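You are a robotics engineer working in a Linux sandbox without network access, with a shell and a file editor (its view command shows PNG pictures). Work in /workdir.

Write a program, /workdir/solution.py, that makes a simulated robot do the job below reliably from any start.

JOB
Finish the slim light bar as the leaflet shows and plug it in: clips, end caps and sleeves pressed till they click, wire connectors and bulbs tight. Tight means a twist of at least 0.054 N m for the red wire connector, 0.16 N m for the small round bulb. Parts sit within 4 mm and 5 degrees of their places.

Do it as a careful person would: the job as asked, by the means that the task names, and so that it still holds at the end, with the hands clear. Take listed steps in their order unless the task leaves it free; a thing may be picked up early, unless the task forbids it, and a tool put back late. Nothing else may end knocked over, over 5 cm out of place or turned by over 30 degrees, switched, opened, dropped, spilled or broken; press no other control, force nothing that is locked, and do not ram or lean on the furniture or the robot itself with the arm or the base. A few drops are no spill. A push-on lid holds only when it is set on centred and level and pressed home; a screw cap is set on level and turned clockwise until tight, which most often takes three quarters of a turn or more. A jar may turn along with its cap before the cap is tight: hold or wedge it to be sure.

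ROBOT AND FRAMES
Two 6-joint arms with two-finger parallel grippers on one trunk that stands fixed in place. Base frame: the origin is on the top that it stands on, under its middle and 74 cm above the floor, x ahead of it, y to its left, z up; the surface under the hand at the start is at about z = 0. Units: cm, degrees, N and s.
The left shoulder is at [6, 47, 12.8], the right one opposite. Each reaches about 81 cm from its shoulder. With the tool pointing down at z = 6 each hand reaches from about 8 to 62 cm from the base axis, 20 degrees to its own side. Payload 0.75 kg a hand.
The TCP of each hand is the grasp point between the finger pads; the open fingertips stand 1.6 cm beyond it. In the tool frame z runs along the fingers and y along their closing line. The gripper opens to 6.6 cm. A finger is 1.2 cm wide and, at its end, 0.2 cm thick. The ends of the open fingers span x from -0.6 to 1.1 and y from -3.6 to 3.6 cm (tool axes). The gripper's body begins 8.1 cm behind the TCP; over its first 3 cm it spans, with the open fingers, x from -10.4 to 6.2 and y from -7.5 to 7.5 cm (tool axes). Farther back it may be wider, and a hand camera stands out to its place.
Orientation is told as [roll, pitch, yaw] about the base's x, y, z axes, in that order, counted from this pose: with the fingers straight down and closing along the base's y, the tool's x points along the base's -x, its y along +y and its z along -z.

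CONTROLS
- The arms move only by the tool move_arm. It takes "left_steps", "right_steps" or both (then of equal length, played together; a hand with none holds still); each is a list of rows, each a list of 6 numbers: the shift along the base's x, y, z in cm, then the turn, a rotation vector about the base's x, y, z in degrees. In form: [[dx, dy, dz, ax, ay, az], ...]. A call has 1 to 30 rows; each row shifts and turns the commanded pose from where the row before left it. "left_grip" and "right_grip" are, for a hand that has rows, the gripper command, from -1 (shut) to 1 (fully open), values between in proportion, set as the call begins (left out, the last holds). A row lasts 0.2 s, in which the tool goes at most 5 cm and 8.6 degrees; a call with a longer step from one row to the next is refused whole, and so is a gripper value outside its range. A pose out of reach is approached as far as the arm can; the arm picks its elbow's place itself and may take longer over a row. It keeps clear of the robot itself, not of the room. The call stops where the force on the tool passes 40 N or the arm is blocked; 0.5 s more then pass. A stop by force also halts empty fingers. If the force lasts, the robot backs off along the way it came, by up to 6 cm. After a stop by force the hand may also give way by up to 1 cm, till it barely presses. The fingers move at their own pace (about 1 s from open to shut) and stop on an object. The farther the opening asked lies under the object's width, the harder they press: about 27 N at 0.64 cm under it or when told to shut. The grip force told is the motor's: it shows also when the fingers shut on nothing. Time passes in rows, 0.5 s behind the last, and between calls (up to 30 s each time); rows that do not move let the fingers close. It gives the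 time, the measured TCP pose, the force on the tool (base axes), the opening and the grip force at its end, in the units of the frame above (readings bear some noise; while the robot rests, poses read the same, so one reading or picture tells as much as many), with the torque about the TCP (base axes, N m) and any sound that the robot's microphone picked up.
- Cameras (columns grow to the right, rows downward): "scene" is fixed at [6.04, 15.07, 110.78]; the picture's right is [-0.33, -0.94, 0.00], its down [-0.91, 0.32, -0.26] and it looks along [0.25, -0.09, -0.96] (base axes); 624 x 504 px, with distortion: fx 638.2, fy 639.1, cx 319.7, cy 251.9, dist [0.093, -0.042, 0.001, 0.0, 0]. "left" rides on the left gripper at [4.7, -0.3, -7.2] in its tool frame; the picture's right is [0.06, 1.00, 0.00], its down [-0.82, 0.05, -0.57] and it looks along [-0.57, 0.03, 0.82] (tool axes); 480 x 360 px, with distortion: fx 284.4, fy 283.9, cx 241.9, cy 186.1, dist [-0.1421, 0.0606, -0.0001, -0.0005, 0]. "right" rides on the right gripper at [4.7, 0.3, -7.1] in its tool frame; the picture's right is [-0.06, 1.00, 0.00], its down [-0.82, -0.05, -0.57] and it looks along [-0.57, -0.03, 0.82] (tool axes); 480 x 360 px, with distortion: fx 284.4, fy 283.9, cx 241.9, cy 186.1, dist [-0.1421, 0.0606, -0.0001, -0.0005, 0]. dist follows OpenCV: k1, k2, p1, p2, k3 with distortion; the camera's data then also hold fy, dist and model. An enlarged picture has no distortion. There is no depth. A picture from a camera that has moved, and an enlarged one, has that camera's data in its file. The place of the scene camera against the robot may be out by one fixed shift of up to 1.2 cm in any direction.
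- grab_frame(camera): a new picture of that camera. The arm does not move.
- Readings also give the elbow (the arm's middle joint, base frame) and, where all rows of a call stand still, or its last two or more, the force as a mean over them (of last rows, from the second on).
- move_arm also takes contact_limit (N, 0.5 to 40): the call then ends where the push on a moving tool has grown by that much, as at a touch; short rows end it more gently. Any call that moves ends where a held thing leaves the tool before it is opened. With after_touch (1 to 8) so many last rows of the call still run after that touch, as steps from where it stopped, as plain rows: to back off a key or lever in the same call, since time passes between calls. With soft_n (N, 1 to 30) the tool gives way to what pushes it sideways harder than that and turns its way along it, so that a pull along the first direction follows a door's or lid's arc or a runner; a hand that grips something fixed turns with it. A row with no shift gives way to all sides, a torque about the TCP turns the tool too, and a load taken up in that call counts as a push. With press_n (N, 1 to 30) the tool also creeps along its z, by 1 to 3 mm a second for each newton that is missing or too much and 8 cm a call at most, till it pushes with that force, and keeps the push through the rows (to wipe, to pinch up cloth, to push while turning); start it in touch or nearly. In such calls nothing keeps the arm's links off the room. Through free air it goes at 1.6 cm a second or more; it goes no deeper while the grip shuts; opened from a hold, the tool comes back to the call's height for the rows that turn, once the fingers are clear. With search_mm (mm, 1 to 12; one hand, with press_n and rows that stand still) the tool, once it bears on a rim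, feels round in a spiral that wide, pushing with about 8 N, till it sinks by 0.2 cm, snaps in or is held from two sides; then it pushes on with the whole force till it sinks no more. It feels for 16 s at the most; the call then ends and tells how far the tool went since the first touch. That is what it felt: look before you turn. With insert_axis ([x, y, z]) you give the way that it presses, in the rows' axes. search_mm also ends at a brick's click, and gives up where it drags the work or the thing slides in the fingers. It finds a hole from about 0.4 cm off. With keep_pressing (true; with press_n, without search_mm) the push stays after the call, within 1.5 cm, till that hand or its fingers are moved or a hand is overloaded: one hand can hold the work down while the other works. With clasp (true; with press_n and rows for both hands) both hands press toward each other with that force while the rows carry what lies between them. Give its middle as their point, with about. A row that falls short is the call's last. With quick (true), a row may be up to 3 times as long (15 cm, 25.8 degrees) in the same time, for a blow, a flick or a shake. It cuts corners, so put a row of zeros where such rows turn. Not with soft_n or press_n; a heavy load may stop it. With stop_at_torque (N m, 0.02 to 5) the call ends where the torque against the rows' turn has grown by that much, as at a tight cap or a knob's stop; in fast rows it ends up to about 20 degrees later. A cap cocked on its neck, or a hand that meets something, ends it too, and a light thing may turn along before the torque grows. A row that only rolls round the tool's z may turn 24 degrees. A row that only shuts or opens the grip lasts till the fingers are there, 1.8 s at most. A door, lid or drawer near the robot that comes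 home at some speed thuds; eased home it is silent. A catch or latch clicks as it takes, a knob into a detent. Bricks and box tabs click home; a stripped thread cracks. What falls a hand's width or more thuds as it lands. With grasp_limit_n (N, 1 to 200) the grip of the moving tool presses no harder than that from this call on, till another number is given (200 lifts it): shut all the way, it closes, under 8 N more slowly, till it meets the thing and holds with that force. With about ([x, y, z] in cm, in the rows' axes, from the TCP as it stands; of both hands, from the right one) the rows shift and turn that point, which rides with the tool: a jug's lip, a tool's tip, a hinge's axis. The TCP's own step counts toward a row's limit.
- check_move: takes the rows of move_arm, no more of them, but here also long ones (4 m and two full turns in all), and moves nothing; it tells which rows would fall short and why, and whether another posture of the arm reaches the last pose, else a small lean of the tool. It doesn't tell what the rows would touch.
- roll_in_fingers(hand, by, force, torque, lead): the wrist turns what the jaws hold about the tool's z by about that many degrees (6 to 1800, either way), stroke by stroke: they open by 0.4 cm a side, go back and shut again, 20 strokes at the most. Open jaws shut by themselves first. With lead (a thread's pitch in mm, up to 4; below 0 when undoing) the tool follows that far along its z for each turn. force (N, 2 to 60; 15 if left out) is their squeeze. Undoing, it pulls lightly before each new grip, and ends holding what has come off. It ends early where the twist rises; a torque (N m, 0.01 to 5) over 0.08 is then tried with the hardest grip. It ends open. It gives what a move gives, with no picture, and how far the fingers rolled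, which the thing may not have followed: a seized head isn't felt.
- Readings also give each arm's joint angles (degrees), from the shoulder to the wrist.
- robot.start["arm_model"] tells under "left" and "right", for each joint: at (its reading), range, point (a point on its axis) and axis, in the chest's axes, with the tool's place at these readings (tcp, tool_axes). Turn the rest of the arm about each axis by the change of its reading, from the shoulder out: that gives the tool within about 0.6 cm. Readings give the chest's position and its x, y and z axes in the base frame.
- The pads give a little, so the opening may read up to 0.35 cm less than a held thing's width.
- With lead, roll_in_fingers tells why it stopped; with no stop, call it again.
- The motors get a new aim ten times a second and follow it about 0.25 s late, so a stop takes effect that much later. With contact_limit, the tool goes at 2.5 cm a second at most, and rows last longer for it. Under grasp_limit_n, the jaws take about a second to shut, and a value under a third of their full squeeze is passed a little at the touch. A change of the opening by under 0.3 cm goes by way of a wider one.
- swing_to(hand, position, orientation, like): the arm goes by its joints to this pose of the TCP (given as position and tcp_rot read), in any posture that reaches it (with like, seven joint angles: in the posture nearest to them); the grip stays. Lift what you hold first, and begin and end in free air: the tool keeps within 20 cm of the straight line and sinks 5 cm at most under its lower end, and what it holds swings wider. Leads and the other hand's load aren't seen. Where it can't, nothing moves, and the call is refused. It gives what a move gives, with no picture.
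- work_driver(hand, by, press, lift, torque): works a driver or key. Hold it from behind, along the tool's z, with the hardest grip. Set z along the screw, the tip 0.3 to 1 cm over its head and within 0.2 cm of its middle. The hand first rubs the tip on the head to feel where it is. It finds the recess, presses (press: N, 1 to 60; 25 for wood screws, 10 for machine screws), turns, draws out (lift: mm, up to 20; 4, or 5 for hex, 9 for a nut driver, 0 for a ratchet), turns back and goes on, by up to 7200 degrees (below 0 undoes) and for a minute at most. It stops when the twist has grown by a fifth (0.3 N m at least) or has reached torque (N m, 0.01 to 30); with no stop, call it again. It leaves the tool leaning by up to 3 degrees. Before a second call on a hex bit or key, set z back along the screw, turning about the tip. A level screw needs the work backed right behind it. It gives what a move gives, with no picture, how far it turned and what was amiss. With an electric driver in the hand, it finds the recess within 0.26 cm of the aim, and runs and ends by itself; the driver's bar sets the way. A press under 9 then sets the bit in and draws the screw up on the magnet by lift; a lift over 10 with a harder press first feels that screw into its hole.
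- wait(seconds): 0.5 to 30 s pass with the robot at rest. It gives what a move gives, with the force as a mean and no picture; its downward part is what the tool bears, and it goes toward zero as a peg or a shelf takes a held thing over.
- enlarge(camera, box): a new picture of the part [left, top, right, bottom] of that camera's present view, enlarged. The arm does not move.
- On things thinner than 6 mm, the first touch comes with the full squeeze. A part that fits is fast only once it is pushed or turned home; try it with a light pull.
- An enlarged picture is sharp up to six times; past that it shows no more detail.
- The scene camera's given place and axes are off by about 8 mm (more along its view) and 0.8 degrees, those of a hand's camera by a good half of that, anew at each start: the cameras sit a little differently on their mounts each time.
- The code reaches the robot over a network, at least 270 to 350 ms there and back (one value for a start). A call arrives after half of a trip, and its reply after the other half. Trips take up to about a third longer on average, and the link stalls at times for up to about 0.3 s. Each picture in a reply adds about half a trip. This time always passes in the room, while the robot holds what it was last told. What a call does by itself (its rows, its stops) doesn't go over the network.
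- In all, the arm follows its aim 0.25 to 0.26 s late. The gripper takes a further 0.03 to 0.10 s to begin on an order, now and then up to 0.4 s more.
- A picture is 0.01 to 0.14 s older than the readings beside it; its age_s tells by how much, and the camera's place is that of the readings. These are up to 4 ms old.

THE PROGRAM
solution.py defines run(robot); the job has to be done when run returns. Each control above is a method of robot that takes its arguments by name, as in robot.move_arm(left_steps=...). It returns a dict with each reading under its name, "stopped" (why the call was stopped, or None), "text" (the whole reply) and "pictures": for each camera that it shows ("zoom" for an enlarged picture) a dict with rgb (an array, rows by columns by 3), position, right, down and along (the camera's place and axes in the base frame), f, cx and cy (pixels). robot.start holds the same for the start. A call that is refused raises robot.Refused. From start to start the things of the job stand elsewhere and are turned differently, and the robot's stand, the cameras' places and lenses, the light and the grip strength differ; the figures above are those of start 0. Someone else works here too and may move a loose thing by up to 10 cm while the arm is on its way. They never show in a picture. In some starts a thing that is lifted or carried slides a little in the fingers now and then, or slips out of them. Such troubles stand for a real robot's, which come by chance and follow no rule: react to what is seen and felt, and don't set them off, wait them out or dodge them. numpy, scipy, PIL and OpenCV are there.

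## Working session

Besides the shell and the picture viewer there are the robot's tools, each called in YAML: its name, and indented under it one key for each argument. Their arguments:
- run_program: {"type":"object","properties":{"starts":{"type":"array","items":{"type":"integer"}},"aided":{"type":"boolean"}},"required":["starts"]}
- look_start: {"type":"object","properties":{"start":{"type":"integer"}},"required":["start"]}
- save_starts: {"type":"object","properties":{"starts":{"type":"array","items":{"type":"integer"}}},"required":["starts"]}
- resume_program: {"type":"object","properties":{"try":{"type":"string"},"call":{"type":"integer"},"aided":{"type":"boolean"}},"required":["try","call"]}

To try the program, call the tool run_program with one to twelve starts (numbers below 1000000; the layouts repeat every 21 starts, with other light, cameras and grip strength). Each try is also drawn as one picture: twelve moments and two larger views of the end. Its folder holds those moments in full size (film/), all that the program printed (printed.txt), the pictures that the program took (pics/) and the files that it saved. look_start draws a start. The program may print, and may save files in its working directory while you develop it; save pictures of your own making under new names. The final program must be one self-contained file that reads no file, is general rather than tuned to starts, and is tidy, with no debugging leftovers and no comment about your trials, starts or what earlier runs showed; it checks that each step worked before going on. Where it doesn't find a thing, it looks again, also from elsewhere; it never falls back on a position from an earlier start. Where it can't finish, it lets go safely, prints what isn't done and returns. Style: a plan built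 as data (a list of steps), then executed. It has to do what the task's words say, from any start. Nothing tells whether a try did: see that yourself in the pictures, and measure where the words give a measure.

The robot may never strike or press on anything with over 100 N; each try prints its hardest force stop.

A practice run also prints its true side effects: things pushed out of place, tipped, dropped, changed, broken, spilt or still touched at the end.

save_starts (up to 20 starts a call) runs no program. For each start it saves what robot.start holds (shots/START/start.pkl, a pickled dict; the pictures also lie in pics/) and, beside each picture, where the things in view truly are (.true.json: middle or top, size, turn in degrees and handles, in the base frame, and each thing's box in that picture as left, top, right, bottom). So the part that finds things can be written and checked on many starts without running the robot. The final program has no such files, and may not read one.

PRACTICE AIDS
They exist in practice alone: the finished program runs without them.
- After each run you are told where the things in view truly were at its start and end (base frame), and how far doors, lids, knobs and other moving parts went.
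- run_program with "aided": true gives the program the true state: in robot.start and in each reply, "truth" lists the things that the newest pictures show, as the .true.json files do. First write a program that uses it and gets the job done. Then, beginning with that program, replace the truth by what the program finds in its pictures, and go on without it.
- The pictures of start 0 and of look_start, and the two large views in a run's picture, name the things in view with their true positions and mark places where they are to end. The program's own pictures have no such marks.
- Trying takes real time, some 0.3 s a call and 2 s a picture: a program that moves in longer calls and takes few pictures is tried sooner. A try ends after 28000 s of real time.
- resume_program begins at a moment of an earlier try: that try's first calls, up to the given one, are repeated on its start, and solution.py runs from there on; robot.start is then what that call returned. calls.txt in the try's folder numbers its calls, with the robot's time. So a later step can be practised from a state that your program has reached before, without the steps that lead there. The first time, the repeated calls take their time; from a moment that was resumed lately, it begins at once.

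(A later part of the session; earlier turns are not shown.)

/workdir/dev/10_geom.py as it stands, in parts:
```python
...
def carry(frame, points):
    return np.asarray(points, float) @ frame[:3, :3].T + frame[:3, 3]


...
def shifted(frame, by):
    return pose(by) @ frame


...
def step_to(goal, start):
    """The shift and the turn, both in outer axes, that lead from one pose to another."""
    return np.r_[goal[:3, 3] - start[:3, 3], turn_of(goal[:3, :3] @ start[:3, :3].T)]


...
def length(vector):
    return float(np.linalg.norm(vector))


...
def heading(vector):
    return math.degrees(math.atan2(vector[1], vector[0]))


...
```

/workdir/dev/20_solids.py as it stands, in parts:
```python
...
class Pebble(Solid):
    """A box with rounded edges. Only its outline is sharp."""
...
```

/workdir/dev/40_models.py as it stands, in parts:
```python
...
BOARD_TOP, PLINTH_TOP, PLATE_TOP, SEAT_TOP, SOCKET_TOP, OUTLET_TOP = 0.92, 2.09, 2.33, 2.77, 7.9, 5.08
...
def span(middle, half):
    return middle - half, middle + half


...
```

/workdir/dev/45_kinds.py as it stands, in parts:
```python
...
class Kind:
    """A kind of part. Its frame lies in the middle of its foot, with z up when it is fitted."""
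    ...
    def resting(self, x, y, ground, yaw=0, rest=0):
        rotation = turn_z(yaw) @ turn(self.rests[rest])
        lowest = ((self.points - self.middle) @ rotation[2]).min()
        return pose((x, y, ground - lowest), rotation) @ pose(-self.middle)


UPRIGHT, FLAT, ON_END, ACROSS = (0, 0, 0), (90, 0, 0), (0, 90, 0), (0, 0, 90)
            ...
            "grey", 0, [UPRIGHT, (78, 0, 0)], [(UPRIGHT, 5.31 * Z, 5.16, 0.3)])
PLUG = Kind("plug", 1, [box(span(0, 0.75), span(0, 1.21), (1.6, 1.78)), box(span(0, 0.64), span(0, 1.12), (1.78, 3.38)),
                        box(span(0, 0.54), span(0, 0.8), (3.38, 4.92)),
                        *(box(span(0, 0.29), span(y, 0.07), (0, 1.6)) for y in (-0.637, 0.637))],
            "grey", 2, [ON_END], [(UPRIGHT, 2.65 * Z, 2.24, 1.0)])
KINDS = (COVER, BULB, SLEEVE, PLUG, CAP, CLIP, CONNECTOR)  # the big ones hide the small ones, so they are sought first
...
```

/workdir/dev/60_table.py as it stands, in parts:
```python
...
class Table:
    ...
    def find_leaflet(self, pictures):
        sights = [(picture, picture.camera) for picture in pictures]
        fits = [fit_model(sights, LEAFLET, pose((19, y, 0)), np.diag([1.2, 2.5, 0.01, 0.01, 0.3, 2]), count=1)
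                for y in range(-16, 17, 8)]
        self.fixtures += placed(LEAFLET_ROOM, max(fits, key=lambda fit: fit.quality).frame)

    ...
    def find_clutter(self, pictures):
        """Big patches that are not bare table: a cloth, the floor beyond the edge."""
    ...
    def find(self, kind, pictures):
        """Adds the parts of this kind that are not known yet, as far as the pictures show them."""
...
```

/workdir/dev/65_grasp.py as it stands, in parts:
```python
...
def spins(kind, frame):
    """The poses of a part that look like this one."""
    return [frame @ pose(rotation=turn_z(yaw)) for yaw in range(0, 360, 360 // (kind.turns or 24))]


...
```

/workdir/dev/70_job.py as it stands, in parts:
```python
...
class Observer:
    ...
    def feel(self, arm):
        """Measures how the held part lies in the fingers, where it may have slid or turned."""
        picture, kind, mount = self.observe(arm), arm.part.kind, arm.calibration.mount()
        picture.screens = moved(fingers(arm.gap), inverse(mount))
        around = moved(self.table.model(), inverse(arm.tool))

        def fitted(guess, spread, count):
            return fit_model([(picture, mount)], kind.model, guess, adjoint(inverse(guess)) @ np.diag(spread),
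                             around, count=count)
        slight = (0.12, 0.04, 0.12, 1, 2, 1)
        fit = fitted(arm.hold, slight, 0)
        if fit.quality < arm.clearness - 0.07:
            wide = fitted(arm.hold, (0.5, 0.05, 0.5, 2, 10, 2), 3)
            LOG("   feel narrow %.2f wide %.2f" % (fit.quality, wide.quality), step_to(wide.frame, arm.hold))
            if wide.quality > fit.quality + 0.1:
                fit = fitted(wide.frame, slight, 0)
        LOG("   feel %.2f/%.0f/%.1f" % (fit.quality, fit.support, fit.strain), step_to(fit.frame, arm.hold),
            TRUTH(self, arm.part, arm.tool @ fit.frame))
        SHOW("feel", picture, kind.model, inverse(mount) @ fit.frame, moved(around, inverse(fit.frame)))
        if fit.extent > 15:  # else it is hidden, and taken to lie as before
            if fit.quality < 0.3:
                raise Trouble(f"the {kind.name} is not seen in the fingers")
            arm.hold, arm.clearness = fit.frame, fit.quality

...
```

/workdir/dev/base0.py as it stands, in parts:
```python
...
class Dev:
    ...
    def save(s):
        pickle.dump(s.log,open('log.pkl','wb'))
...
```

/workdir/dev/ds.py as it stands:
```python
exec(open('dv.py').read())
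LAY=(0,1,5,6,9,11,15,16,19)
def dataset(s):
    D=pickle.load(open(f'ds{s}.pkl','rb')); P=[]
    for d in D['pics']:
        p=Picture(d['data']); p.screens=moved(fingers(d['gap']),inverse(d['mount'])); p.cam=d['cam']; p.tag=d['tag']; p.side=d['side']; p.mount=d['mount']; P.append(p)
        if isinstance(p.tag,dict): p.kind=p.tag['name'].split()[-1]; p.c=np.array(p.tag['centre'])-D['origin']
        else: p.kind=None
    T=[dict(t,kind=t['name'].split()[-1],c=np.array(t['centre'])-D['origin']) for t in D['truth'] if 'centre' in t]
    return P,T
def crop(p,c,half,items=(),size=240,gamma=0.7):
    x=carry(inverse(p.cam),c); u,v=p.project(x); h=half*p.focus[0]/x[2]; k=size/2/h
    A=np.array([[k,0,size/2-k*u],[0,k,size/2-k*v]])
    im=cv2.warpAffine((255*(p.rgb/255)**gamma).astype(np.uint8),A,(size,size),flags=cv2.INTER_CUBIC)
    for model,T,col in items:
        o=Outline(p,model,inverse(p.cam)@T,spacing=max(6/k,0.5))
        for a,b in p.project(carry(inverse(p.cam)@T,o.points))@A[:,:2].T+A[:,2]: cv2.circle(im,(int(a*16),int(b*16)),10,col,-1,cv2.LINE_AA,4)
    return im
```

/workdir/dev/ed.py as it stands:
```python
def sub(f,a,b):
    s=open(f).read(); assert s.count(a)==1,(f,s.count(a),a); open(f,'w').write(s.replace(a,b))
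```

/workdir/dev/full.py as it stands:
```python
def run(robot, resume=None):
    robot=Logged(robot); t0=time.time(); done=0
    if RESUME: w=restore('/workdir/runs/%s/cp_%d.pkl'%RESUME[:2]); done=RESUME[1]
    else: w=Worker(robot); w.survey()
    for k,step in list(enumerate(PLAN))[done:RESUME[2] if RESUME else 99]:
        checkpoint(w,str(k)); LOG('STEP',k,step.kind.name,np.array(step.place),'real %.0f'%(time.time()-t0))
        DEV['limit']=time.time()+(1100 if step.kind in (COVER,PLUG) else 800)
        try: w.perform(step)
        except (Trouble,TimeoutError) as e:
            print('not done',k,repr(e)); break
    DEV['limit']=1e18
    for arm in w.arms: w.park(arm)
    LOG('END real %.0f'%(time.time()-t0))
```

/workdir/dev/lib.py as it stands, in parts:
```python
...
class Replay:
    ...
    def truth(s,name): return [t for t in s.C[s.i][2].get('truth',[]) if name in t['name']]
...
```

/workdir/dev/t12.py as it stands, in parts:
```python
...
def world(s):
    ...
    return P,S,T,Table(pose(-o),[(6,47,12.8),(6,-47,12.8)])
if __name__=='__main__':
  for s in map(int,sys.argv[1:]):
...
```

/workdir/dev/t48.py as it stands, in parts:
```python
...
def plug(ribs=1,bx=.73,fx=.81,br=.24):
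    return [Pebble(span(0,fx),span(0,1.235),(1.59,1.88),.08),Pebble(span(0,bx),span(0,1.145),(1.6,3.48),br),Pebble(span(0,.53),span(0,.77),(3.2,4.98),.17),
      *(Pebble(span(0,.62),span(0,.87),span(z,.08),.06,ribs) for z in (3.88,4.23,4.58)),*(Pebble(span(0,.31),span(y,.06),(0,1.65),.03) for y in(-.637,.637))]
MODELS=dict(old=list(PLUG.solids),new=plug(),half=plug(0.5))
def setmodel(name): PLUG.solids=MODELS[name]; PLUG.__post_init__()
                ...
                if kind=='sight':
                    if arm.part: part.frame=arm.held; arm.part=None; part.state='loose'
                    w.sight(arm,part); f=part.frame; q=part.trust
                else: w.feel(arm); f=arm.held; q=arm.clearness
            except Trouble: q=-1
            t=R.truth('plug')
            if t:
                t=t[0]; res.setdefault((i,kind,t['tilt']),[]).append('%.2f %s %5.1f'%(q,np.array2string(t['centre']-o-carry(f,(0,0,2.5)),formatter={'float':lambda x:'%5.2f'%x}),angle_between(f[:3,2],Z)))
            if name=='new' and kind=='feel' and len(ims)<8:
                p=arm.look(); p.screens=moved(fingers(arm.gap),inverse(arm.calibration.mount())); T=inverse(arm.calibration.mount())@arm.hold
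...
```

```bash
cd /workdir/dev; python3 - <<'EOF'
from ed import sub
sub('t48.py',"if arm.part: part.frame=arm.held; arm.part=None; part.state='loose'","""if arm.part:
                        t=R.truth('plug')[0]; f=part.frame; up=np.sign(f[2,0]); a=heading(lastf[:3,2]); cands=[PLUG.resting(*(np.array(t['centre'])-o)[:2],BOARD_TOP,t['yaw']+k*90) for k in range(4)]
                        f=min([s for c in cands for s in spins(PLUG,c)],key=lambda s:length(step_to(s,lastf)[3:])); part.frame=shifted(f,(np.array(t['centre'])-o-carry(f,(0,0,2.5)))*(1,1,0)); arm.part=None; part.state='loose'""")
sub('t48.py',"            t=R.truth('plug')\n","            t=R.truth('plug'); lastf=f\n")
sub('t48.py',"len(ims)<8:","i%3==0 and len(ims)<4:")
EOF
for r in 041_start7 041_start16 041_start1; do N=22 python3 t48.py $r > o_$r.txt 2>&1 & done; wait; cat o_041_start1.txt o_041_start16.txt; python3 -c "
from PIL import Image
ims=[Image.open(f'/workdir/pics/p_041_start{s}.png') for s in (7,16,1)]
W=Image.new('RGB',(1440,1200))
for k,i in enumerate(ims): W.paste(i,(0,400*k))
W.save('/workdir/pics/a.png')"
```

```text
041_start1
(682, 'sight', 90) 0.65 [-0.06  0.06  0.03]  90.0 | 0.59 [-0.06  0.07  0.04]  89.9 | 0.61 [-0.05  0.07  0.03]  89.9
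(684, 'sight', 90) 0.59 [-0.04  0.10  0.05]  90.1 | 0.56 [-0.05  0.12  0.07]  90.0 | 0.58 [-0.05  0.12  0.07]  90.0
(689, 'feel', 90) 0.63 [-0.01  0.08  0.05]  91.2 | 0.62 [-0.02  0.15  0.16]  87.6 | 0.64 [-0.02  0.15  0.14]  87.4
(691, 'feel', 89) 0.61 [-0.03  0.07 -0.03]  89.9 | 0.61 [-0.06  0.12  0.06]  85.6 | 0.64 [-0.06  0.12  0.04]  85.6
(693, 'feel', 89) 0.60 [-0.03  0.05 -0.03]  89.9 | 0.61 [-0.06  0.11  0.07]  85.6 | 0.64 [-0.06  0.10  0.05]  85.5
(695, 'feel', 89) 0.60 [-0.08  0.16 -0.08]  86.8 | 0.62 [-0.09  0.18  0.04]  85.7 | 0.65 [-0.09  0.17  0.02]  85.6
(700, 'sight', 90) 0.46 [ 0.02 -0.00  0.03]  90.0 | 0.50 [ 0.02 -0.01 -0.01]  89.9 | 0.51 [ 0.01  0.01 -0.02]  89.9
(702, 'sight', 90) 0.50 [-0.02  0.03  0.04]  89.9 | 0.63 [ 0.01  0.05  0.03]  89.7 | 0.58 [ 0.03  0.20  0.04]  90.0
(707, 'feel', 90) 0.74 [-0.11 -0.14  1.05]  67.5 | 0.77 [-0.10  0.11 -0.06]  90.1 | 0.69 [-0.08  0.20 -0.00]  89.8
(710, 'feel', 2) 0.71 [ 1.06  0.00  0.26]  22.5 | 0.66 [-0.09  0.01 -0.00]   2.0 | 0.66 [-0.10  0.01 -0.02]   1.8
(712, 'feel', 1) 0.71 [ 1.05  0.01  0.26]  22.7 | 0.67 [-0.12  0.02 -0.03]   1.5 | 0.66 [-0.12  0.02 -0.03]   1.4
(714, 'feel', 2) 0.71 [ 1.07  0.01  0.23]  22.4 | 0.66 [-0.10  0.02 -0.08]   1.5 | 0.67 [-0.10  0.02 -0.08]   1.5
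(716, 'feel', 2) 0.71 [ 1.06  0.11  0.28]  21.8 | 0.67 [-0.11  0.12 -0.06]   2.0 | 0.67 [-0.10  0.12 -0.05]   1.9
(718, 'feel', 2) 0.71 [ 1.03  0.07  0.25]  22.1 | 0.68 [-0.13  0.08 -0.09]   1.6 | 0.67 [-0.12  0.08 -0.08]   1.4
(720, 'feel', 2) 0.71 [ 1.08  0.06  0.32]  22.1 | 0.68 [-0.08  0.07 -0.02]   1.4 | 0.68 [-0.08  0.07 -0.02]   1.3
(722, 'feel', 2) 0.71 [ 1.08  0.08  0.31]  22.2 | 0.65 [-0.09  0.08 -0.03]   1.5 | 0.66 [-0.09  0.08 -0.02]   1.5
(724, 'feel', 2) 0.71 [ 1.08  0.07  0.27]  22.2 | 0.66 [-0.09  0.07 -0.07]   1.5 | 0.67 [-0.09  0.07 -0.07]   1.4
(726, 'feel', 2) 0.71 [ 1.07  0.12  0.30]  22.0 | 0.68 [-0.09  0.13 -0.05]   1.4 | 0.69 [-0.09  0.12 -0.06]   1.2
041_start16
(654, 'sight', 90) 0.58 [-0.03  0.05  0.04]  89.9 | 0.60 [-0.05 -0.01  0.05]  89.8 | 0.59 [-0.05  0.01  0.05]  89.8
(656, 'sight', 90) 0.56 [-0.00 -0.00  0.05]  89.8 | 0.65 [-0.02  0.12  0.10]  89.6 | 0.63 [-0.02  0.01  0.05]  89.8
(661, 'feel', 90) 0.62 [-0.04 -0.19  0.02]  92.2 | 0.72 [-0.06 -0.01  0.05]  89.7 | 0.71 [-0.06 -0.07 -0.01]  92.2
(664, 'feel', 88) 0.62 [ 0.02 -0.21  0.05]  90.3 | 0.71 [ 0.01 -0.01  0.07]  87.6 | 0.72 [ 0.01 -0.06  0.00]  90.2
(666, 'feel', 88) 0.64 [ 0.02 -0.13  0.05]  90.1 | 0.74 [ 0.01  0.08  0.05]  87.2 | 0.72 [ 0.01  0.03 -0.02]  89.8
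(668, 'feel', 88) 0.63 [ 0.00 -0.18  0.03]  90.0 | 0.71 [-0.03  0.04  0.03]  87.0 | 0.69 [-0.02 -0.00 -0.04]  89.7
(675, 'sight', 90) 0.57 [-0.07  0.05  0.03]  90.0 | 0.58 [-0.09  0.04  0.00]  89.9 | 0.59 [-0.09  0.06 -0.01]  89.9
(677, 'sight', 90) 0.56 [-0.06  0.01  0.01]  90.2 | 0.63 [-0.07 -0.07  0.03]  89.5 | 0.63 [-0.07 -0.06  0.03]  89.6
(682, 'feel', 90) 0.63 [-0.08 -0.15 -0.02]  92.2 | 0.73 [-0.10 -0.12 -0.03]  89.3 | 0.73 [-0.10 -0.11 -0.03]  89.3
(685, 'feel', 3) 0.65 [-0.02 -0.05 -0.01]   1.2 | 0.66 [-0.01 -0.07 -0.03]   4.0 | 0.64 [-0.01 -0.07 -0.03]   4.0
(687, 'feel', 2) 0.63 [ 0.01 -0.01  0.03]   1.2 | 0.62 [ 0.03 -0.02  0.02]   3.4 | 0.59 [ 0.02 -0.03  0.04]   3.4
(689, 'feel', 2) 0.63 [ 0.01 -0.03 -0.01]   1.5 | 0.61 [ 0.02 -0.04  0.00]   3.0 | 0.59 [ 0.00 -0.04  0.03]   2.9
(691, 'feel', 1) 0.60 [-0.02  0.02 -0.01]   0.8 | 0.61 [-0.03  0.01 -0.00]   2.1 | 0.60 [-0.05  0.01  0.04]   2.2
(693, 'feel', 1) 0.60 [ 0.03 -0.02 -0.02]   1.1 | 0.61 [ 0.02 -0.03  0.01]   2.1 | 0.58 [-0.02 -0.04  0.05]   2.4
(695, 'feel', 0) 0.62 [ 0.05 -0.05 -0.03]   1.0 | 0.62 [ 0.04 -0.06 -0.00]   1.9 | 0.60 [ 0.00 -0.07  0.03]   2.2
(697, 'feel', 0) 0.61 [-0.01 -0.01 -0.01]   0.9 | 0.61 [-0.03 -0.03  0.04]   1.8 | 0.59 [-0.06 -0.03  0.07]   2.0
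(699, 'feel', 1) 0.60 [ 0.04 -0.01 -0.01]   0.3 | 0.59 [ 0.02 -0.03  0.03]   1.3 | 0.57 [-0.01 -0.03  0.07]   1.2
(701, 'feel', 0) 0.63 [ 0.07  0.02 -0.02]   0.5 | 0.64 [ 0.06  0.00  0.01]   1.4 | 0.63 [ 0.03  0.00  0.05]   1.3
(703, 'feel', 1) 0.60 [ 0.04 -0.02 -0.05]   0.7 | 0.59 [ 0.01 -0.04  0.01]   1.5 | 0.58 [-0.00 -0.04  0.04]   1.5
(705, 'feel', 1) 0.58 [ 0.00  0.05 -0.07]   0.2 | 0.59 [-0.02  0.04 -0.02]   1.0 | 0.58 [-0.05  0.04  0.03]   1.0
```

View /workdir/pics/a.png

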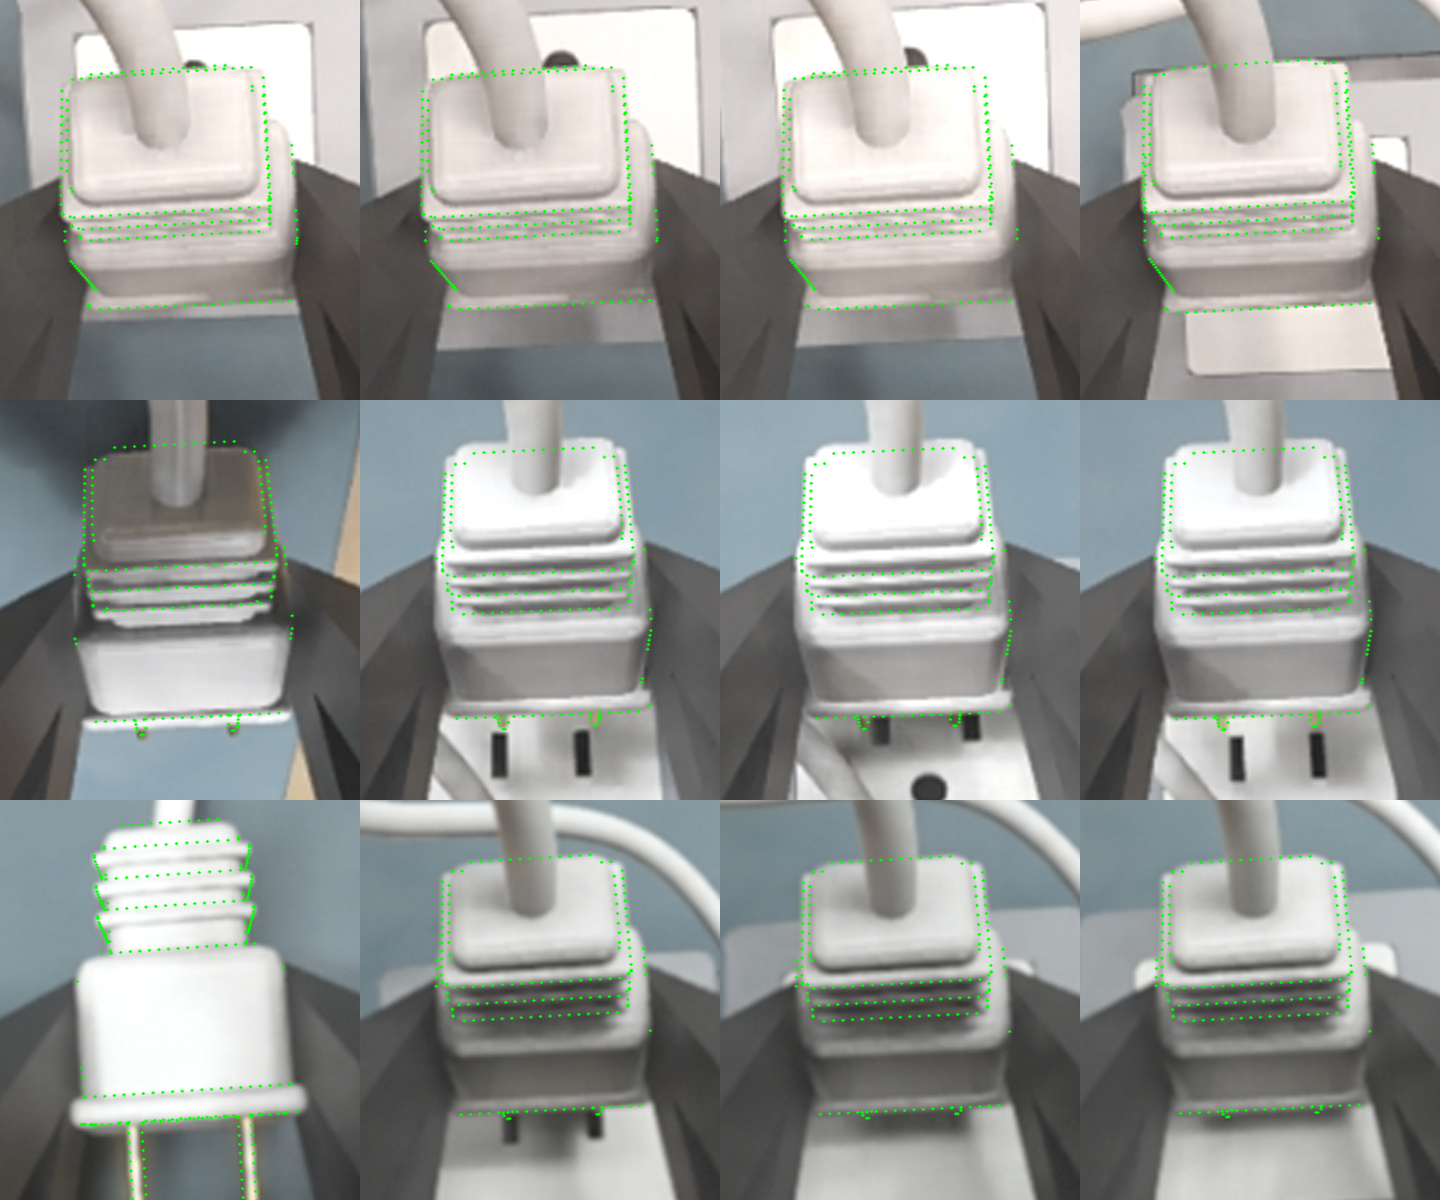

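```bash
cd /workdir/dev; python3 - <<'EOF'
from ed import sub
sub('70_job.py',"fit = fitted(arm.hold, slight, 0)\n        if fit.quality <","fit = fitted(arm.hold, slight, 2 if arm.clearness == 1 else 0)\n        if fit.quality <")
sub('70_job.py',"if wide.quality > fit.quality + 0.1:\n                fit = fitted(wide","if wide.quality > fit.quality + 0.1 and wide.support > 0.9 * fit.support:\n                fit = fitted(wide")
sub('t48.py',"MODELS=dict(old=list(PLUG.solids),new=plug(),half=plug(0.5))","MODELS=dict(new=plug(),b=plug(1,.75,.85,.28),c=plug(1,.71,.79,.21))")
EOF
for r in 041_start7 041_start16 041_start1; do N=14 python3 t48.py $r > o_$r.txt 2>&1 & done; wait; cat o_041_start*.txt
```

```text
041_start1
(682, 'sight', 90) 0.59 [-0.06  0.07  0.04]  89.9 | 0.59 [-0.05  0.08  0.04]  90.0 | 0.60 [-0.06  0.06  0.04]  89.9
(684, 'sight', 90) 0.56 [-0.05  0.12  0.07]  90.0 | 0.56 [-0.05  0.11  0.07]  89.9 | 0.55 [-0.05  0.12  0.07]  90.0
(689, 'feel', 90) 0.63 [-0.02  0.08  0.06]  90.6 | 0.63 [-0.02  0.08  0.06]  90.5 | 0.63 [-0.02  0.08  0.06]  90.7
(691, 'feel', 89) 0.61 [-0.02  0.07 -0.04]  89.2 | 0.60 [-0.03  0.07 -0.03]  89.0 | 0.61 [-0.02  0.07 -0.04]  89.4
(693, 'feel', 89) 0.61 [-0.05  0.10  0.02]  86.6 | 0.61 [-0.05  0.10  0.02]  86.3 | 0.61 [-0.05  0.10  0.03]  86.8
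(695, 'feel', 89) 0.63 [-0.08  0.18  0.01]  85.9 | 0.62 [-0.08  0.18  0.01]  85.7 | 0.62 [-0.08  0.18  0.02]  86.0
(700, 'sight', 90) 0.50 [ 0.02 -0.01 -0.01]  89.9 | 0.50 [-0.02  0.09 -0.05]  89.9 | 0.50 [ 0.03 -0.05  0.01]  89.9
(702, 'sight', 90) 0.63 [ 0.01  0.05  0.03]  89.7 | 0.64 [ 0.02  0.10  0.02]  89.4 | 0.63 [ 0.01  0.03  0.03]  90.0
(707, 'feel', 90) 0.77 [-0.10  0.11 -0.06]  90.1 | 0.81 [-0.09  0.13 -0.04]  89.2 | 0.73 [-0.10  0.09 -0.07]  90.6
(710, 'feel', 2) 0.66 [-0.09  0.01 -0.00]   2.0 | 0.67 [-0.07  0.01 -0.02]   1.3 | 0.66 [-0.11  0.01  0.00]   2.4
(712, 'feel', 1) 0.67 [-0.12  0.02 -0.03]   1.5 | 0.68 [-0.10  0.02 -0.03]   0.7 | 0.67 [-0.14  0.02 -0.02]   2.0
(714, 'feel', 2) 0.66 [-0.10  0.02 -0.08]   1.5 | 0.66 [-0.07  0.02 -0.07]   0.9 | 0.66 [-0.12  0.02 -0.08]   2.0
041_start16
(654, 'sight', 90) 0.60 [-0.05 -0.01  0.05]  89.8 | 0.62 [-0.02  0.14  0.03]  90.1 | 0.59 [-0.05 -0.06  0.06]  89.7
(656, 'sight', 90) 0.65 [-0.02  0.12  0.10]  89.6 | 0.68 [-0.02  0.14  0.04]  90.5 | 0.63 [-0.02 -0.06  0.07]  89.5
(661, 'feel', 90) 0.72 [-0.06 -0.01  0.05]  89.7 | 0.76 [-0.06 -0.01 -0.01]  91.2 | 0.71 [-0.06 -0.15 -0.02]  89.9
(664, 'feel', 88) 0.71 [ 0.01 -0.01  0.07]  87.6 | 0.76 [ 0.01 -0.01  0.01]  89.2 | 0.71 [ 0.00 -0.13 -0.01]  87.8
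(666, 'feel', 88) 0.74 [ 0.01  0.08  0.05]  87.2 | 0.77 [ 0.01  0.08 -0.01]  88.7 | 0.72 [ 0.01 -0.04 -0.02]  87.5
(668, 'feel', 88) 0.71 [-0.03  0.04  0.03]  87.0 | 0.76 [-0.02  0.04 -0.03]  88.6 | 0.67 [-0.03 -0.12 -0.02]  87.6
(675, 'sight', 90) 0.58 [-0.09  0.04  0.00]  89.9 | 0.64 [-0.08  0.21 -0.05]  90.1 | 0.59 [-0.09 -0.01  0.02]  89.9
(677, 'sight', 90) 0.63 [-0.07 -0.07  0.03]  89.5 | 0.67 [-0.07  0.17 -0.02]  90.4 | 0.62 [-0.07 -0.09  0.03]  89.7
(682, 'feel', 90) 0.73 [-0.10 -0.12 -0.03]  89.3 | 0.78 [-0.10 -0.01 -0.03]  91.0 | 0.73 [-0.10 -0.14 -0.04]  89.9
(685, 'feel', 3) 0.66 [-0.01 -0.07 -0.03]   4.0 | 0.71 [-0.02 -0.06 -0.11]   2.4 | 0.66 [-0.00 -0.07 -0.01]   3.5
(687, 'feel', 2) 0.62 [ 0.03 -0.02  0.02]   3.4 | 0.66 [ 0.01 -0.02 -0.05]   2.0 | 0.63 [ 0.03 -0.03  0.05]   3.0
(689, 'feel', 2) 0.61 [ 0.02 -0.04  0.00]   3.0 | 0.67 [-0.01 -0.04 -0.06]   1.6 | 0.62 [ 0.01 -0.04  0.02]   2.9
041_start7
(645, 'sight', 90) 0.65 [-0.05 -0.01  0.03]  89.8 | 0.65 [-0.05  0.01  0.05]  89.6 | 0.65 [-0.05 -0.02  0.03]  89.9
(647, 'sight', 90) 0.65 [-0.02  0.01  0.02]  90.0 | 0.65 [-0.03 -0.00  0.04]  89.7 | 0.63 [-0.02  0.00  0.02]  90.1
(652, 'feel', 90) 0.85 [-0.09  0.07 -0.06]  88.9 | 0.85 [-0.08  0.07 -0.09]  89.6 | 0.83 [-0.06  0.04 -0.12]  90.9
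(655, 'feel', 21) 0.67 [-0.14  0.02  0.05]  21.4 | 0.67 [-0.12  0.02  0.05]  20.8 | 0.65 [-0.16  0.00  0.06]  22.0
(657, 'feel', 21) 0.67 [-0.06  0.02  0.08]  21.9 | 0.67 [-0.03  0.02  0.07]  21.1 | 0.64 [-0.08  0.01  0.09]  22.4
(659, 'feel', 21) 0.66 [-0.10  0.07  0.03]  22.0 | 0.66 [-0.06  0.07  0.01]  21.1 | 0.64 [-0.11  0.06  0.03]  22.5
(661, 'feel', 21) 0.65 [-0.13  0.07  0.06]  22.2 | 0.66 [-0.10  0.07  0.05]  21.3 | 0.63 [-0.15  0.06  0.06]  22.6
(663, 'feel', 21) 0.63 [-0.09  0.07  0.00]  22.1 | 0.64 [-0.05  0.07 -0.01]  21.3 | 0.62 [-0.10  0.07  0.00]  22.6
(665, 'feel', 21) 0.63 [-0.09  0.05 -0.01]  22.3 | 0.65 [-0.06  0.05 -0.02]  21.4 | 0.62 [-0.11  0.05 -0.01]  22.7
(667, 'feel', 21) 0.62 [-0.11  0.02 -0.01]  22.4 | 0.63 [-0.08  0.02 -0.03]  21.6 | 0.60 [-0.13  0.02 -0.01]  22.9
(669, 'feel', 22) 0.59 [-0.13  0.06  0.01]  22.9 | 0.60 [-0.10  0.06 -0.01]  22.1 | 0.58 [-0.14  0.06  0.00]  23.3
(671, 'feel', 23) 0.63 [-0.03  0.03  0.02]  23.5 | 0.65 [ 0.01  0.02 -0.05]  22.5 | 0.61 [-0.04  0.02  0.02]  23.9
(673, 'feel', 23) 0.60 [-0.05  0.05  0.01]  24.3 | 0.64 [-0.01  0.06 -0.04]  23.3 | 0.61 [-0.07  0.05  0.02]  24.8
```

```bash
cd /workdir/dev; python3 - <<'EOF'
from ed import sub
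s=open('45_kinds.py').read()
a=s.index('PLUG = Kind('); b=s.index('            "grey", 2, [ON_END]')
s=s[:a]+'''PLUG = Kind("plug", 1, [Pebble(span(0, 0.85), span(0, 1.235), (1.59, 1.88), 0.08),
                        Pebble(span(0, 0.75), span(0, 1.145), (1.6, 3.48), 0.28),
                        Pebble(span(0, 0.53), span(0, 0.77), (3.2, 4.98), 0.17),
                        *(Pebble(span(0, 0.62), span(0, 0.87), span(z, 0.08), 0.06) for z in (3.88, 4.23, 4.58)),
                        *(Pebble(span(0, 0.31), span(y, 0.06), (0, 1.65), 0.03) for y in (-0.637, 0.637))],
'''+s[b:]
open('45_kinds.py','w').write(s)
EOF
cat > t49.py <<'EOF'
exec(open('t12.py').read().split("if __name__")[0])
print(len(PLUG.points),PLUG.middle,PLUG.radius)
for s in map(int,sys.argv[1:]):
    P,S,T,W=world(s); W.find_leaflet(S); W.find_clutter(S)
    for k in KINDS[:4]:
        t0=time.time(); W.find(k,S)
    t=[t for t in T if t['kind']=='plug'][0]
    print(s,[('%.2f'%p.trust,carry(p.frame,(0,0,2.5))-t['c'],p.frame[:3,2]) for p in W.last[:2]],'%.0fs'%(time.time()-t0),flush=True)
EOF
(python3 t49.py 0 1 5 & python3 t49.py 6 9 11 & python3 t49.py 15 16 19 & wait)
```

```text
192 [-0.    0.    2.95] 3.04176332357601
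0 [('0.57', array([0.01, 0.02, 0.07]), array([ 0.01, -1.  , -0.  ]))] 3s
192 [-0.    0.    2.95] 3.04176332357601
6 [('0.48', array([0.01, 0.08, 0.06]), array([ 0.06, -1.  ,  0.  ])), ('0.31', array([24.93, -7.36,  0.11]), array([-0.16,  0.99,  0.04]))] 29s
192 [-0.    0.    2.95] 3.04176332357601
15 [('0.53', array([-0.07,  0.01,  0.06]), array([ 0.02, -1.  ,  0.  ])), ('0.37', array([22.95, -7.85,  0.08]), array([-0.98,  0.18, -0.08]))] 38s
9 [('0.43', array([-0.02,  0.06,  0.06]), array([ 0.06, -1.  ,  0.  ])), ('0.27', array([21.95, 70.  , -0.85]), array([-0.82, -0.57,  0.  ]))] 19s
16 [('0.51', array([0.02, 0.07, 0.06]), array([ 0.06, -1.  ,  0.  ])), ('0.27', array([15.42, 68.31, -0.54]), array([ 0.35, -0.93, -0.12]))] 21s
1 [('0.42', array([-0.2 , -0.19,  0.07]), array([-0.2 , -0.98, -0.  ])), ('0.34', array([20.41, 71.91, -0.85]), array([-0.46, -0.89,  0.  ]))] 33s
19 [('0.49', array([-0.05,  0.03,  0.06]), array([ 0.06, -1.  ,  0.  ])), ('0.22', array([25.45, -8.59, -0.91]), array([0.78, 0.63, 0.05]))] 22s
5 [('0.48', array([0.01, 0.05, 0.06]), array([ 0.06, -1.  ,  0.  ])), ('0.30', array([12.56, 64.62,  0.07]), array([ 0.78,  0.62, -0.  ]))] 18s
11 [('0.49', array([-0.08,  0.06,  0.07]), array([ 0.01, -1.  , -0.  ])), ('0.41', array([15.08, 62.11,  0.07]), array([-0.12, -0.99, -0.  ]))] 41s
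```

```bash
cd /workdir/dev; wc -l [0-9]*.py devrun.py full.py res.py; cat mk.sh; cat 00_head.py 10_geom.py 20_solids.py
```

```text
   20 00_head.py
   97 10_geom.py
  163 20_solids.py
  233 30_fit.py
   63 40_models.py
   55 45_kinds.py
  301 50_arm.py
   41 55_bar.py
  206 60_table.py
  131 65_grasp.py
   30 68_plan.py
  467 70_job.py
   80 devrun.py
   13 full.py
    1 res.py
 1901 total
#!/bin/bash
cd /workdir/dev; cat "$@" > ../solution.py; python3 -m py_compile ../solution.py && date
"""Assembles the slim light bar as its leaflet shows, and plugs it in.

Units are cm, degrees and N. Poses are 4 x 4 matrices. The hands' readings are a few degrees off, so
every fine move is measured in the hand's own camera: solid models of the bar, the fingers and the
parts are fitted to the edges in the picture.
"""
import math
import re
from contextlib import suppress
from dataclasses import dataclass, replace
from functools import lru_cache
from itertools import product

import cv2
import numpy as np
from scipy.optimize import least_squares
from scipy.spatial import ConvexHull
from scipy.spatial.transform import Rotation

cv2.setNumThreads(1)


# ---------------------------------------------------------------- poses

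X, Y, Z = np.eye(3)
DOWN = np.diag([-1.0, 1.0, -1.0])  # the tool's axes with the fingers down, closing along y


def turn(vector):
    return cv2.Rodrigues(np.radians(np.asarray(vector, float)))[0]


def turn_y(angle):
    c, s = math.cos(math.radians(angle)), math.sin(math.radians(angle))
    return np.array([[c, 0, s], [0, 1, 0], [-s, 0, c]])


def turn_z(angle):
    c, s = math.cos(math.radians(angle)), math.sin(math.radians(angle))
    return np.array([[c, -s, 0], [s, c, 0], [0, 0, 1]])


def turn_of(rotation):
    return Rotation.from_matrix(rotation[:3, :3]).as_rotvec(degrees=True)


def pose(place=(0, 0, 0), rotation=None):
    result = np.eye(4)
    result[:3, 3] = place
    if rotation is not None:
        result[:3, :3] = rotation
    return result


def inverse(frame):
    return pose(-frame[:3, :3].T @ frame[:3, 3], frame[:3, :3].T)


def carry(frame, points):
    return np.asarray(points, float) @ frame[:3, :3].T + frame[:3, 3]


def motion(six):
    """The pose of a shift and a rotation vector."""
    return pose(six[:3], turn(six[3:]))


def six_of(frame):
    return np.r_[frame[:3, 3], turn_of(frame)]


def shifted(frame, by):
    return pose(by) @ frame


def turned(frame, vector, about=None):
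    """The frame turned about base axes through a point, by default its own origin."""
    about = frame[:3, 3] if about is None else np.asarray(about, float)
    return pose(about) @ pose(rotation=turn(vector)) @ pose(-about) @ frame


def step_to(goal, start):
    """The shift and the turn, both in outer axes, that lead from one pose to another."""
    return np.r_[goal[:3, 3] - start[:3, 3], turn_of(goal[:3, :3] @ start[:3, :3].T)]


def adjoint(frame):
    """Maps a small motion told in the frame's own axes to the same motion told outside it."""
    rotation, place = frame[:3, :3], frame[:3, 3]
    lever = np.cross(place, rotation.T).T * math.pi / 180
    return np.block([[rotation, lever], [np.zeros((3, 3)), rotation]])


def length(vector):
    return float(np.linalg.norm(vector))


def unit(vectors):
    vectors = np.asarray(vectors, float)
    return vectors / np.maximum(np.linalg.norm(vectors, axis=-1, keepdims=True), 1e-9)


def angle_between(a, b):
    return math.degrees(math.acos(np.clip(unit(a) @ unit(b), -1, 1)))


def aligning(a, b):
    """The smallest rotation vector that takes direction a to direction b."""
    return unit(np.cross(a, b)) * angle_between(a, b)


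def heading(vector):
    return math.degrees(math.atan2(vector[1], vector[0]))


def wrapped(angle, period=360):
    return (angle + period / 2) % period - period / 2


# ---------------------------------------------------------------- solid models

def line_points(a, b, step):
    count = int(np.clip(length(b - a) / step, 2, 400))
    share = (np.arange(count)[:, None] + 0.5) / count
    return a + share * (b - a), np.tile(unit(b - a), (count, 1))


def circle_points(centre, u, v, radius, step):
    count = int(np.clip(2 * math.pi * radius / step, 8, 300))
    angle = np.arange(count)[:, None] * 2 * math.pi / count
    return centre + radius * (np.cos(angle) * u + np.sin(angle) * v), np.cos(angle) * v - np.sin(angle) * u


class Solid:
    """A convex body. It hides what lies behind it and shows edges, each with the weight given."""

    def __init__(self, corners, weight=1.0):
        self.corners = np.asarray(corners, float)
        self.weight = weight
        self.hull = ConvexHull(self.corners)
        self.planes = np.unique(self.hull.equations.round(6), axis=0)
        self.centre = self.corners.mean(0)
        self.radius = np.linalg.norm(self.corners - self.centre, axis=1).max()
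        sides = {tuple(sorted(pair)) for face in self.hull.simplices for pair in zip(face, np.roll(face, 1))}
        self.skin = np.vstack([self.corners] + [line_points(*self.corners[list(pair)], 0.6)[0] for pair in sides
                                                if len(self.corners) <= 12])

    def hides(self, points, eye, margin=-0.015):
        rays = eye - points
        near = np.linalg.norm(np.cross(self.centre - points, unit(rays)), axis=1) < self.radius + max(margin, 0)
        depth = points[near] @ self.planes[:, :3].T + self.planes[:, 3] - margin
        rate = rays[near] @ self.planes[:, :3].T
        share = -depth / np.where(np.abs(rate) < 1e-9, 1e-9, rate)
        enter = np.where(rate < 0, share, 0).max(1, initial=0)
        leave = np.where(rate >= 0, share, 1).min(1, initial=1)
        near[near] = enter < leave
        return near

    def holds(self, points, depth):
        return np.all(points @ self.planes[:, :3].T + self.planes[:, 3] < -depth, 1)

    def edges(self, eye, step):
        """Yields points, tangents and whether they lie on the body's outline as seen from the eye."""
        faces = self.hull.equations
        front = faces[:, :3] @ eye + faces[:, 3] > 0
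        for i, neighbours in enumerate(self.hull.neighbors):
            for k, j in enumerate(neighbours):
                if j > i and (front[i] or front[j]) and faces[i, :3] @ faces[j, :3] < 0.95:
                    a, b = self.corners[np.delete(self.hull.simplices[i], k)]
                    yield *line_points(a, b, step), front[i] != front[j]


def box(x, y, z, weight=1.0):
    return Solid(list(product(x, y, z)), weight)


class Pebble(Solid):
    """A box with rounded edges. Only its outline is sharp."""

    def __init__(self, x, y, z, rounding, weight=1.0):
        self.core = box(*((low + rounding, high - rounding) for low, high in (x, y, z)))
        self.rounding = rounding
        super().__init__([corner + rounding * np.sign(corner - self.core.centre) * axis
                          for corner in self.core.corners for axis in (X, Y, Z)], weight)

    def edges(self, eye, step):
        for points, tangents, outer in self.core.edges(eye, step):
            if outer:
                outward = unit(np.cross(tangents[0], eye - points[0]))
                yield points + self.rounding * outward * np.sign(outward @ (points[0] - self.centre)), tangents, True


class Round(Solid):
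    """A cylinder or cone that stands along z."""

    def __init__(self, x, y, z, radius, top_radius=None, weight=1.0, rims=(True, True)):
        self.ends = np.array([[x, y, z[0]], [x, y, z[1]]], float)
        self.radii = (radius, top_radius or radius)
        self.rims = rims
        ring = np.array([turn(Z * a)[:, 0] for a in range(0, 360, 15)])
        super().__init__(np.vstack([e + r * ring for e, r in zip(self.ends, self.radii)]), weight)

    def edges(self, eye, step):
        height = self.ends[1, 2] - self.ends[0, 2]
        slope = (self.radii[0] - self.radii[1]) / height
        offset = eye - self.ends[0]
        limit = self.radii[0] - slope * offset[2]
        for end, radius, shown, side in zip(self.ends, self.radii, self.rims, (-1, 1)):
            if shown:
                points, tangents = circle_points(end, X, Y, radius, step)
                wall = unit(points - end) @ offset > limit
                face = side * (eye - end)[2] > 0
                yield points[wall != face], tangents[wall != face], True
                yield points[wall & face], tangents[wall & face], False
        if abs(limit) < length(offset[:2]):
            spread = math.degrees(math.acos(limit / length(offset[:2])))
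            for side in (-spread, spread):
                out = turn(Z * (heading(offset) + side))[:, 0]
                yield *line_points(self.ends[0] + self.radii[0] * out, self.ends[1] + self.radii[1] * out, step), True


class Tube(Round):
    """A thin ring: one can look into it from either end."""

    def hides(self, points, eye, margin=-0.015):
        rays, end = eye - points, self.ends[int(eye[2] > self.centre[2])]
        through = points + rays * ((end[2] - points[:, 2]) / np.where(rays[:, 2] == 0, 1e-9, rays[:, 2]))[:, None]
        return super().hides(points, eye, margin) & (np.linalg.norm(through - end, axis=1) > self.radii[0] - 0.1)


class Ball(Solid):
    def __init__(self, centre, radius, weight=1.0):
        grid = [turn(Z * a) @ turn(Y * b)[:, 2] for a in range(0, 360, 30) for b in range(0, 181, 30)]
        super().__init__(np.asarray(centre) + radius * np.array(grid), weight)
        self.centre, self.radius = np.asarray(centre, float), radius

    def edges(self, eye, step):
        way = unit(eye - self.centre)
        sine = self.radius / length(eye - self.centre)
        u = unit(np.cross(way, (0.3, 0.8, 0.1)))
        yield *circle_points(self.centre + way * self.radius * sine, u, np.cross(way, u),
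                             self.radius * math.sqrt(1 - sine ** 2), step), True


class Mark:
    """A line on a surface, such as the rim of a hole: a level circle, or a chain of corners."""

    def __init__(self, corners, radius=None, weight=1.0):
        self.corners, self.radius, self.weight = np.array(corners, float), radius, weight
        self.centre, self.skin = self.corners.mean(0), np.zeros((0, 3))

    def hides(self, points, eye, margin=0):
        return np.zeros(len(points), bool)

    def edges(self, eye, step):
        if self.radius:
            yield *circle_points(self.centre, X, Y, self.radius, step), False
        for a, b in zip(self.corners, self.corners[1:]):
            yield *line_points(a, b, step), False


def rectangle(x, y, z, weight=1.0):
    return Mark([(x[i], y[j], z) for i, j in ((0, 0), (0, 1), (1, 1), (1, 0), (0, 0))], weight=weight)


def placed(solids, frame=None):
    """A model: a list of solids, each with the pose of the frame that it is told in."""
    return [(solid, np.eye(4) if frame is None else frame) for solid in solids]


def moved(model, frame):
    return [(solid, frame @ own) for solid, own in model]


def hidden(model, points, eye, margin=-0.015):
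    result = np.zeros(len(points), bool)
    for solid, frame in model:
        back = inverse(frame)
        result |= solid.hides(carry(back, points), carry(back, eye), margin)
    return result
```

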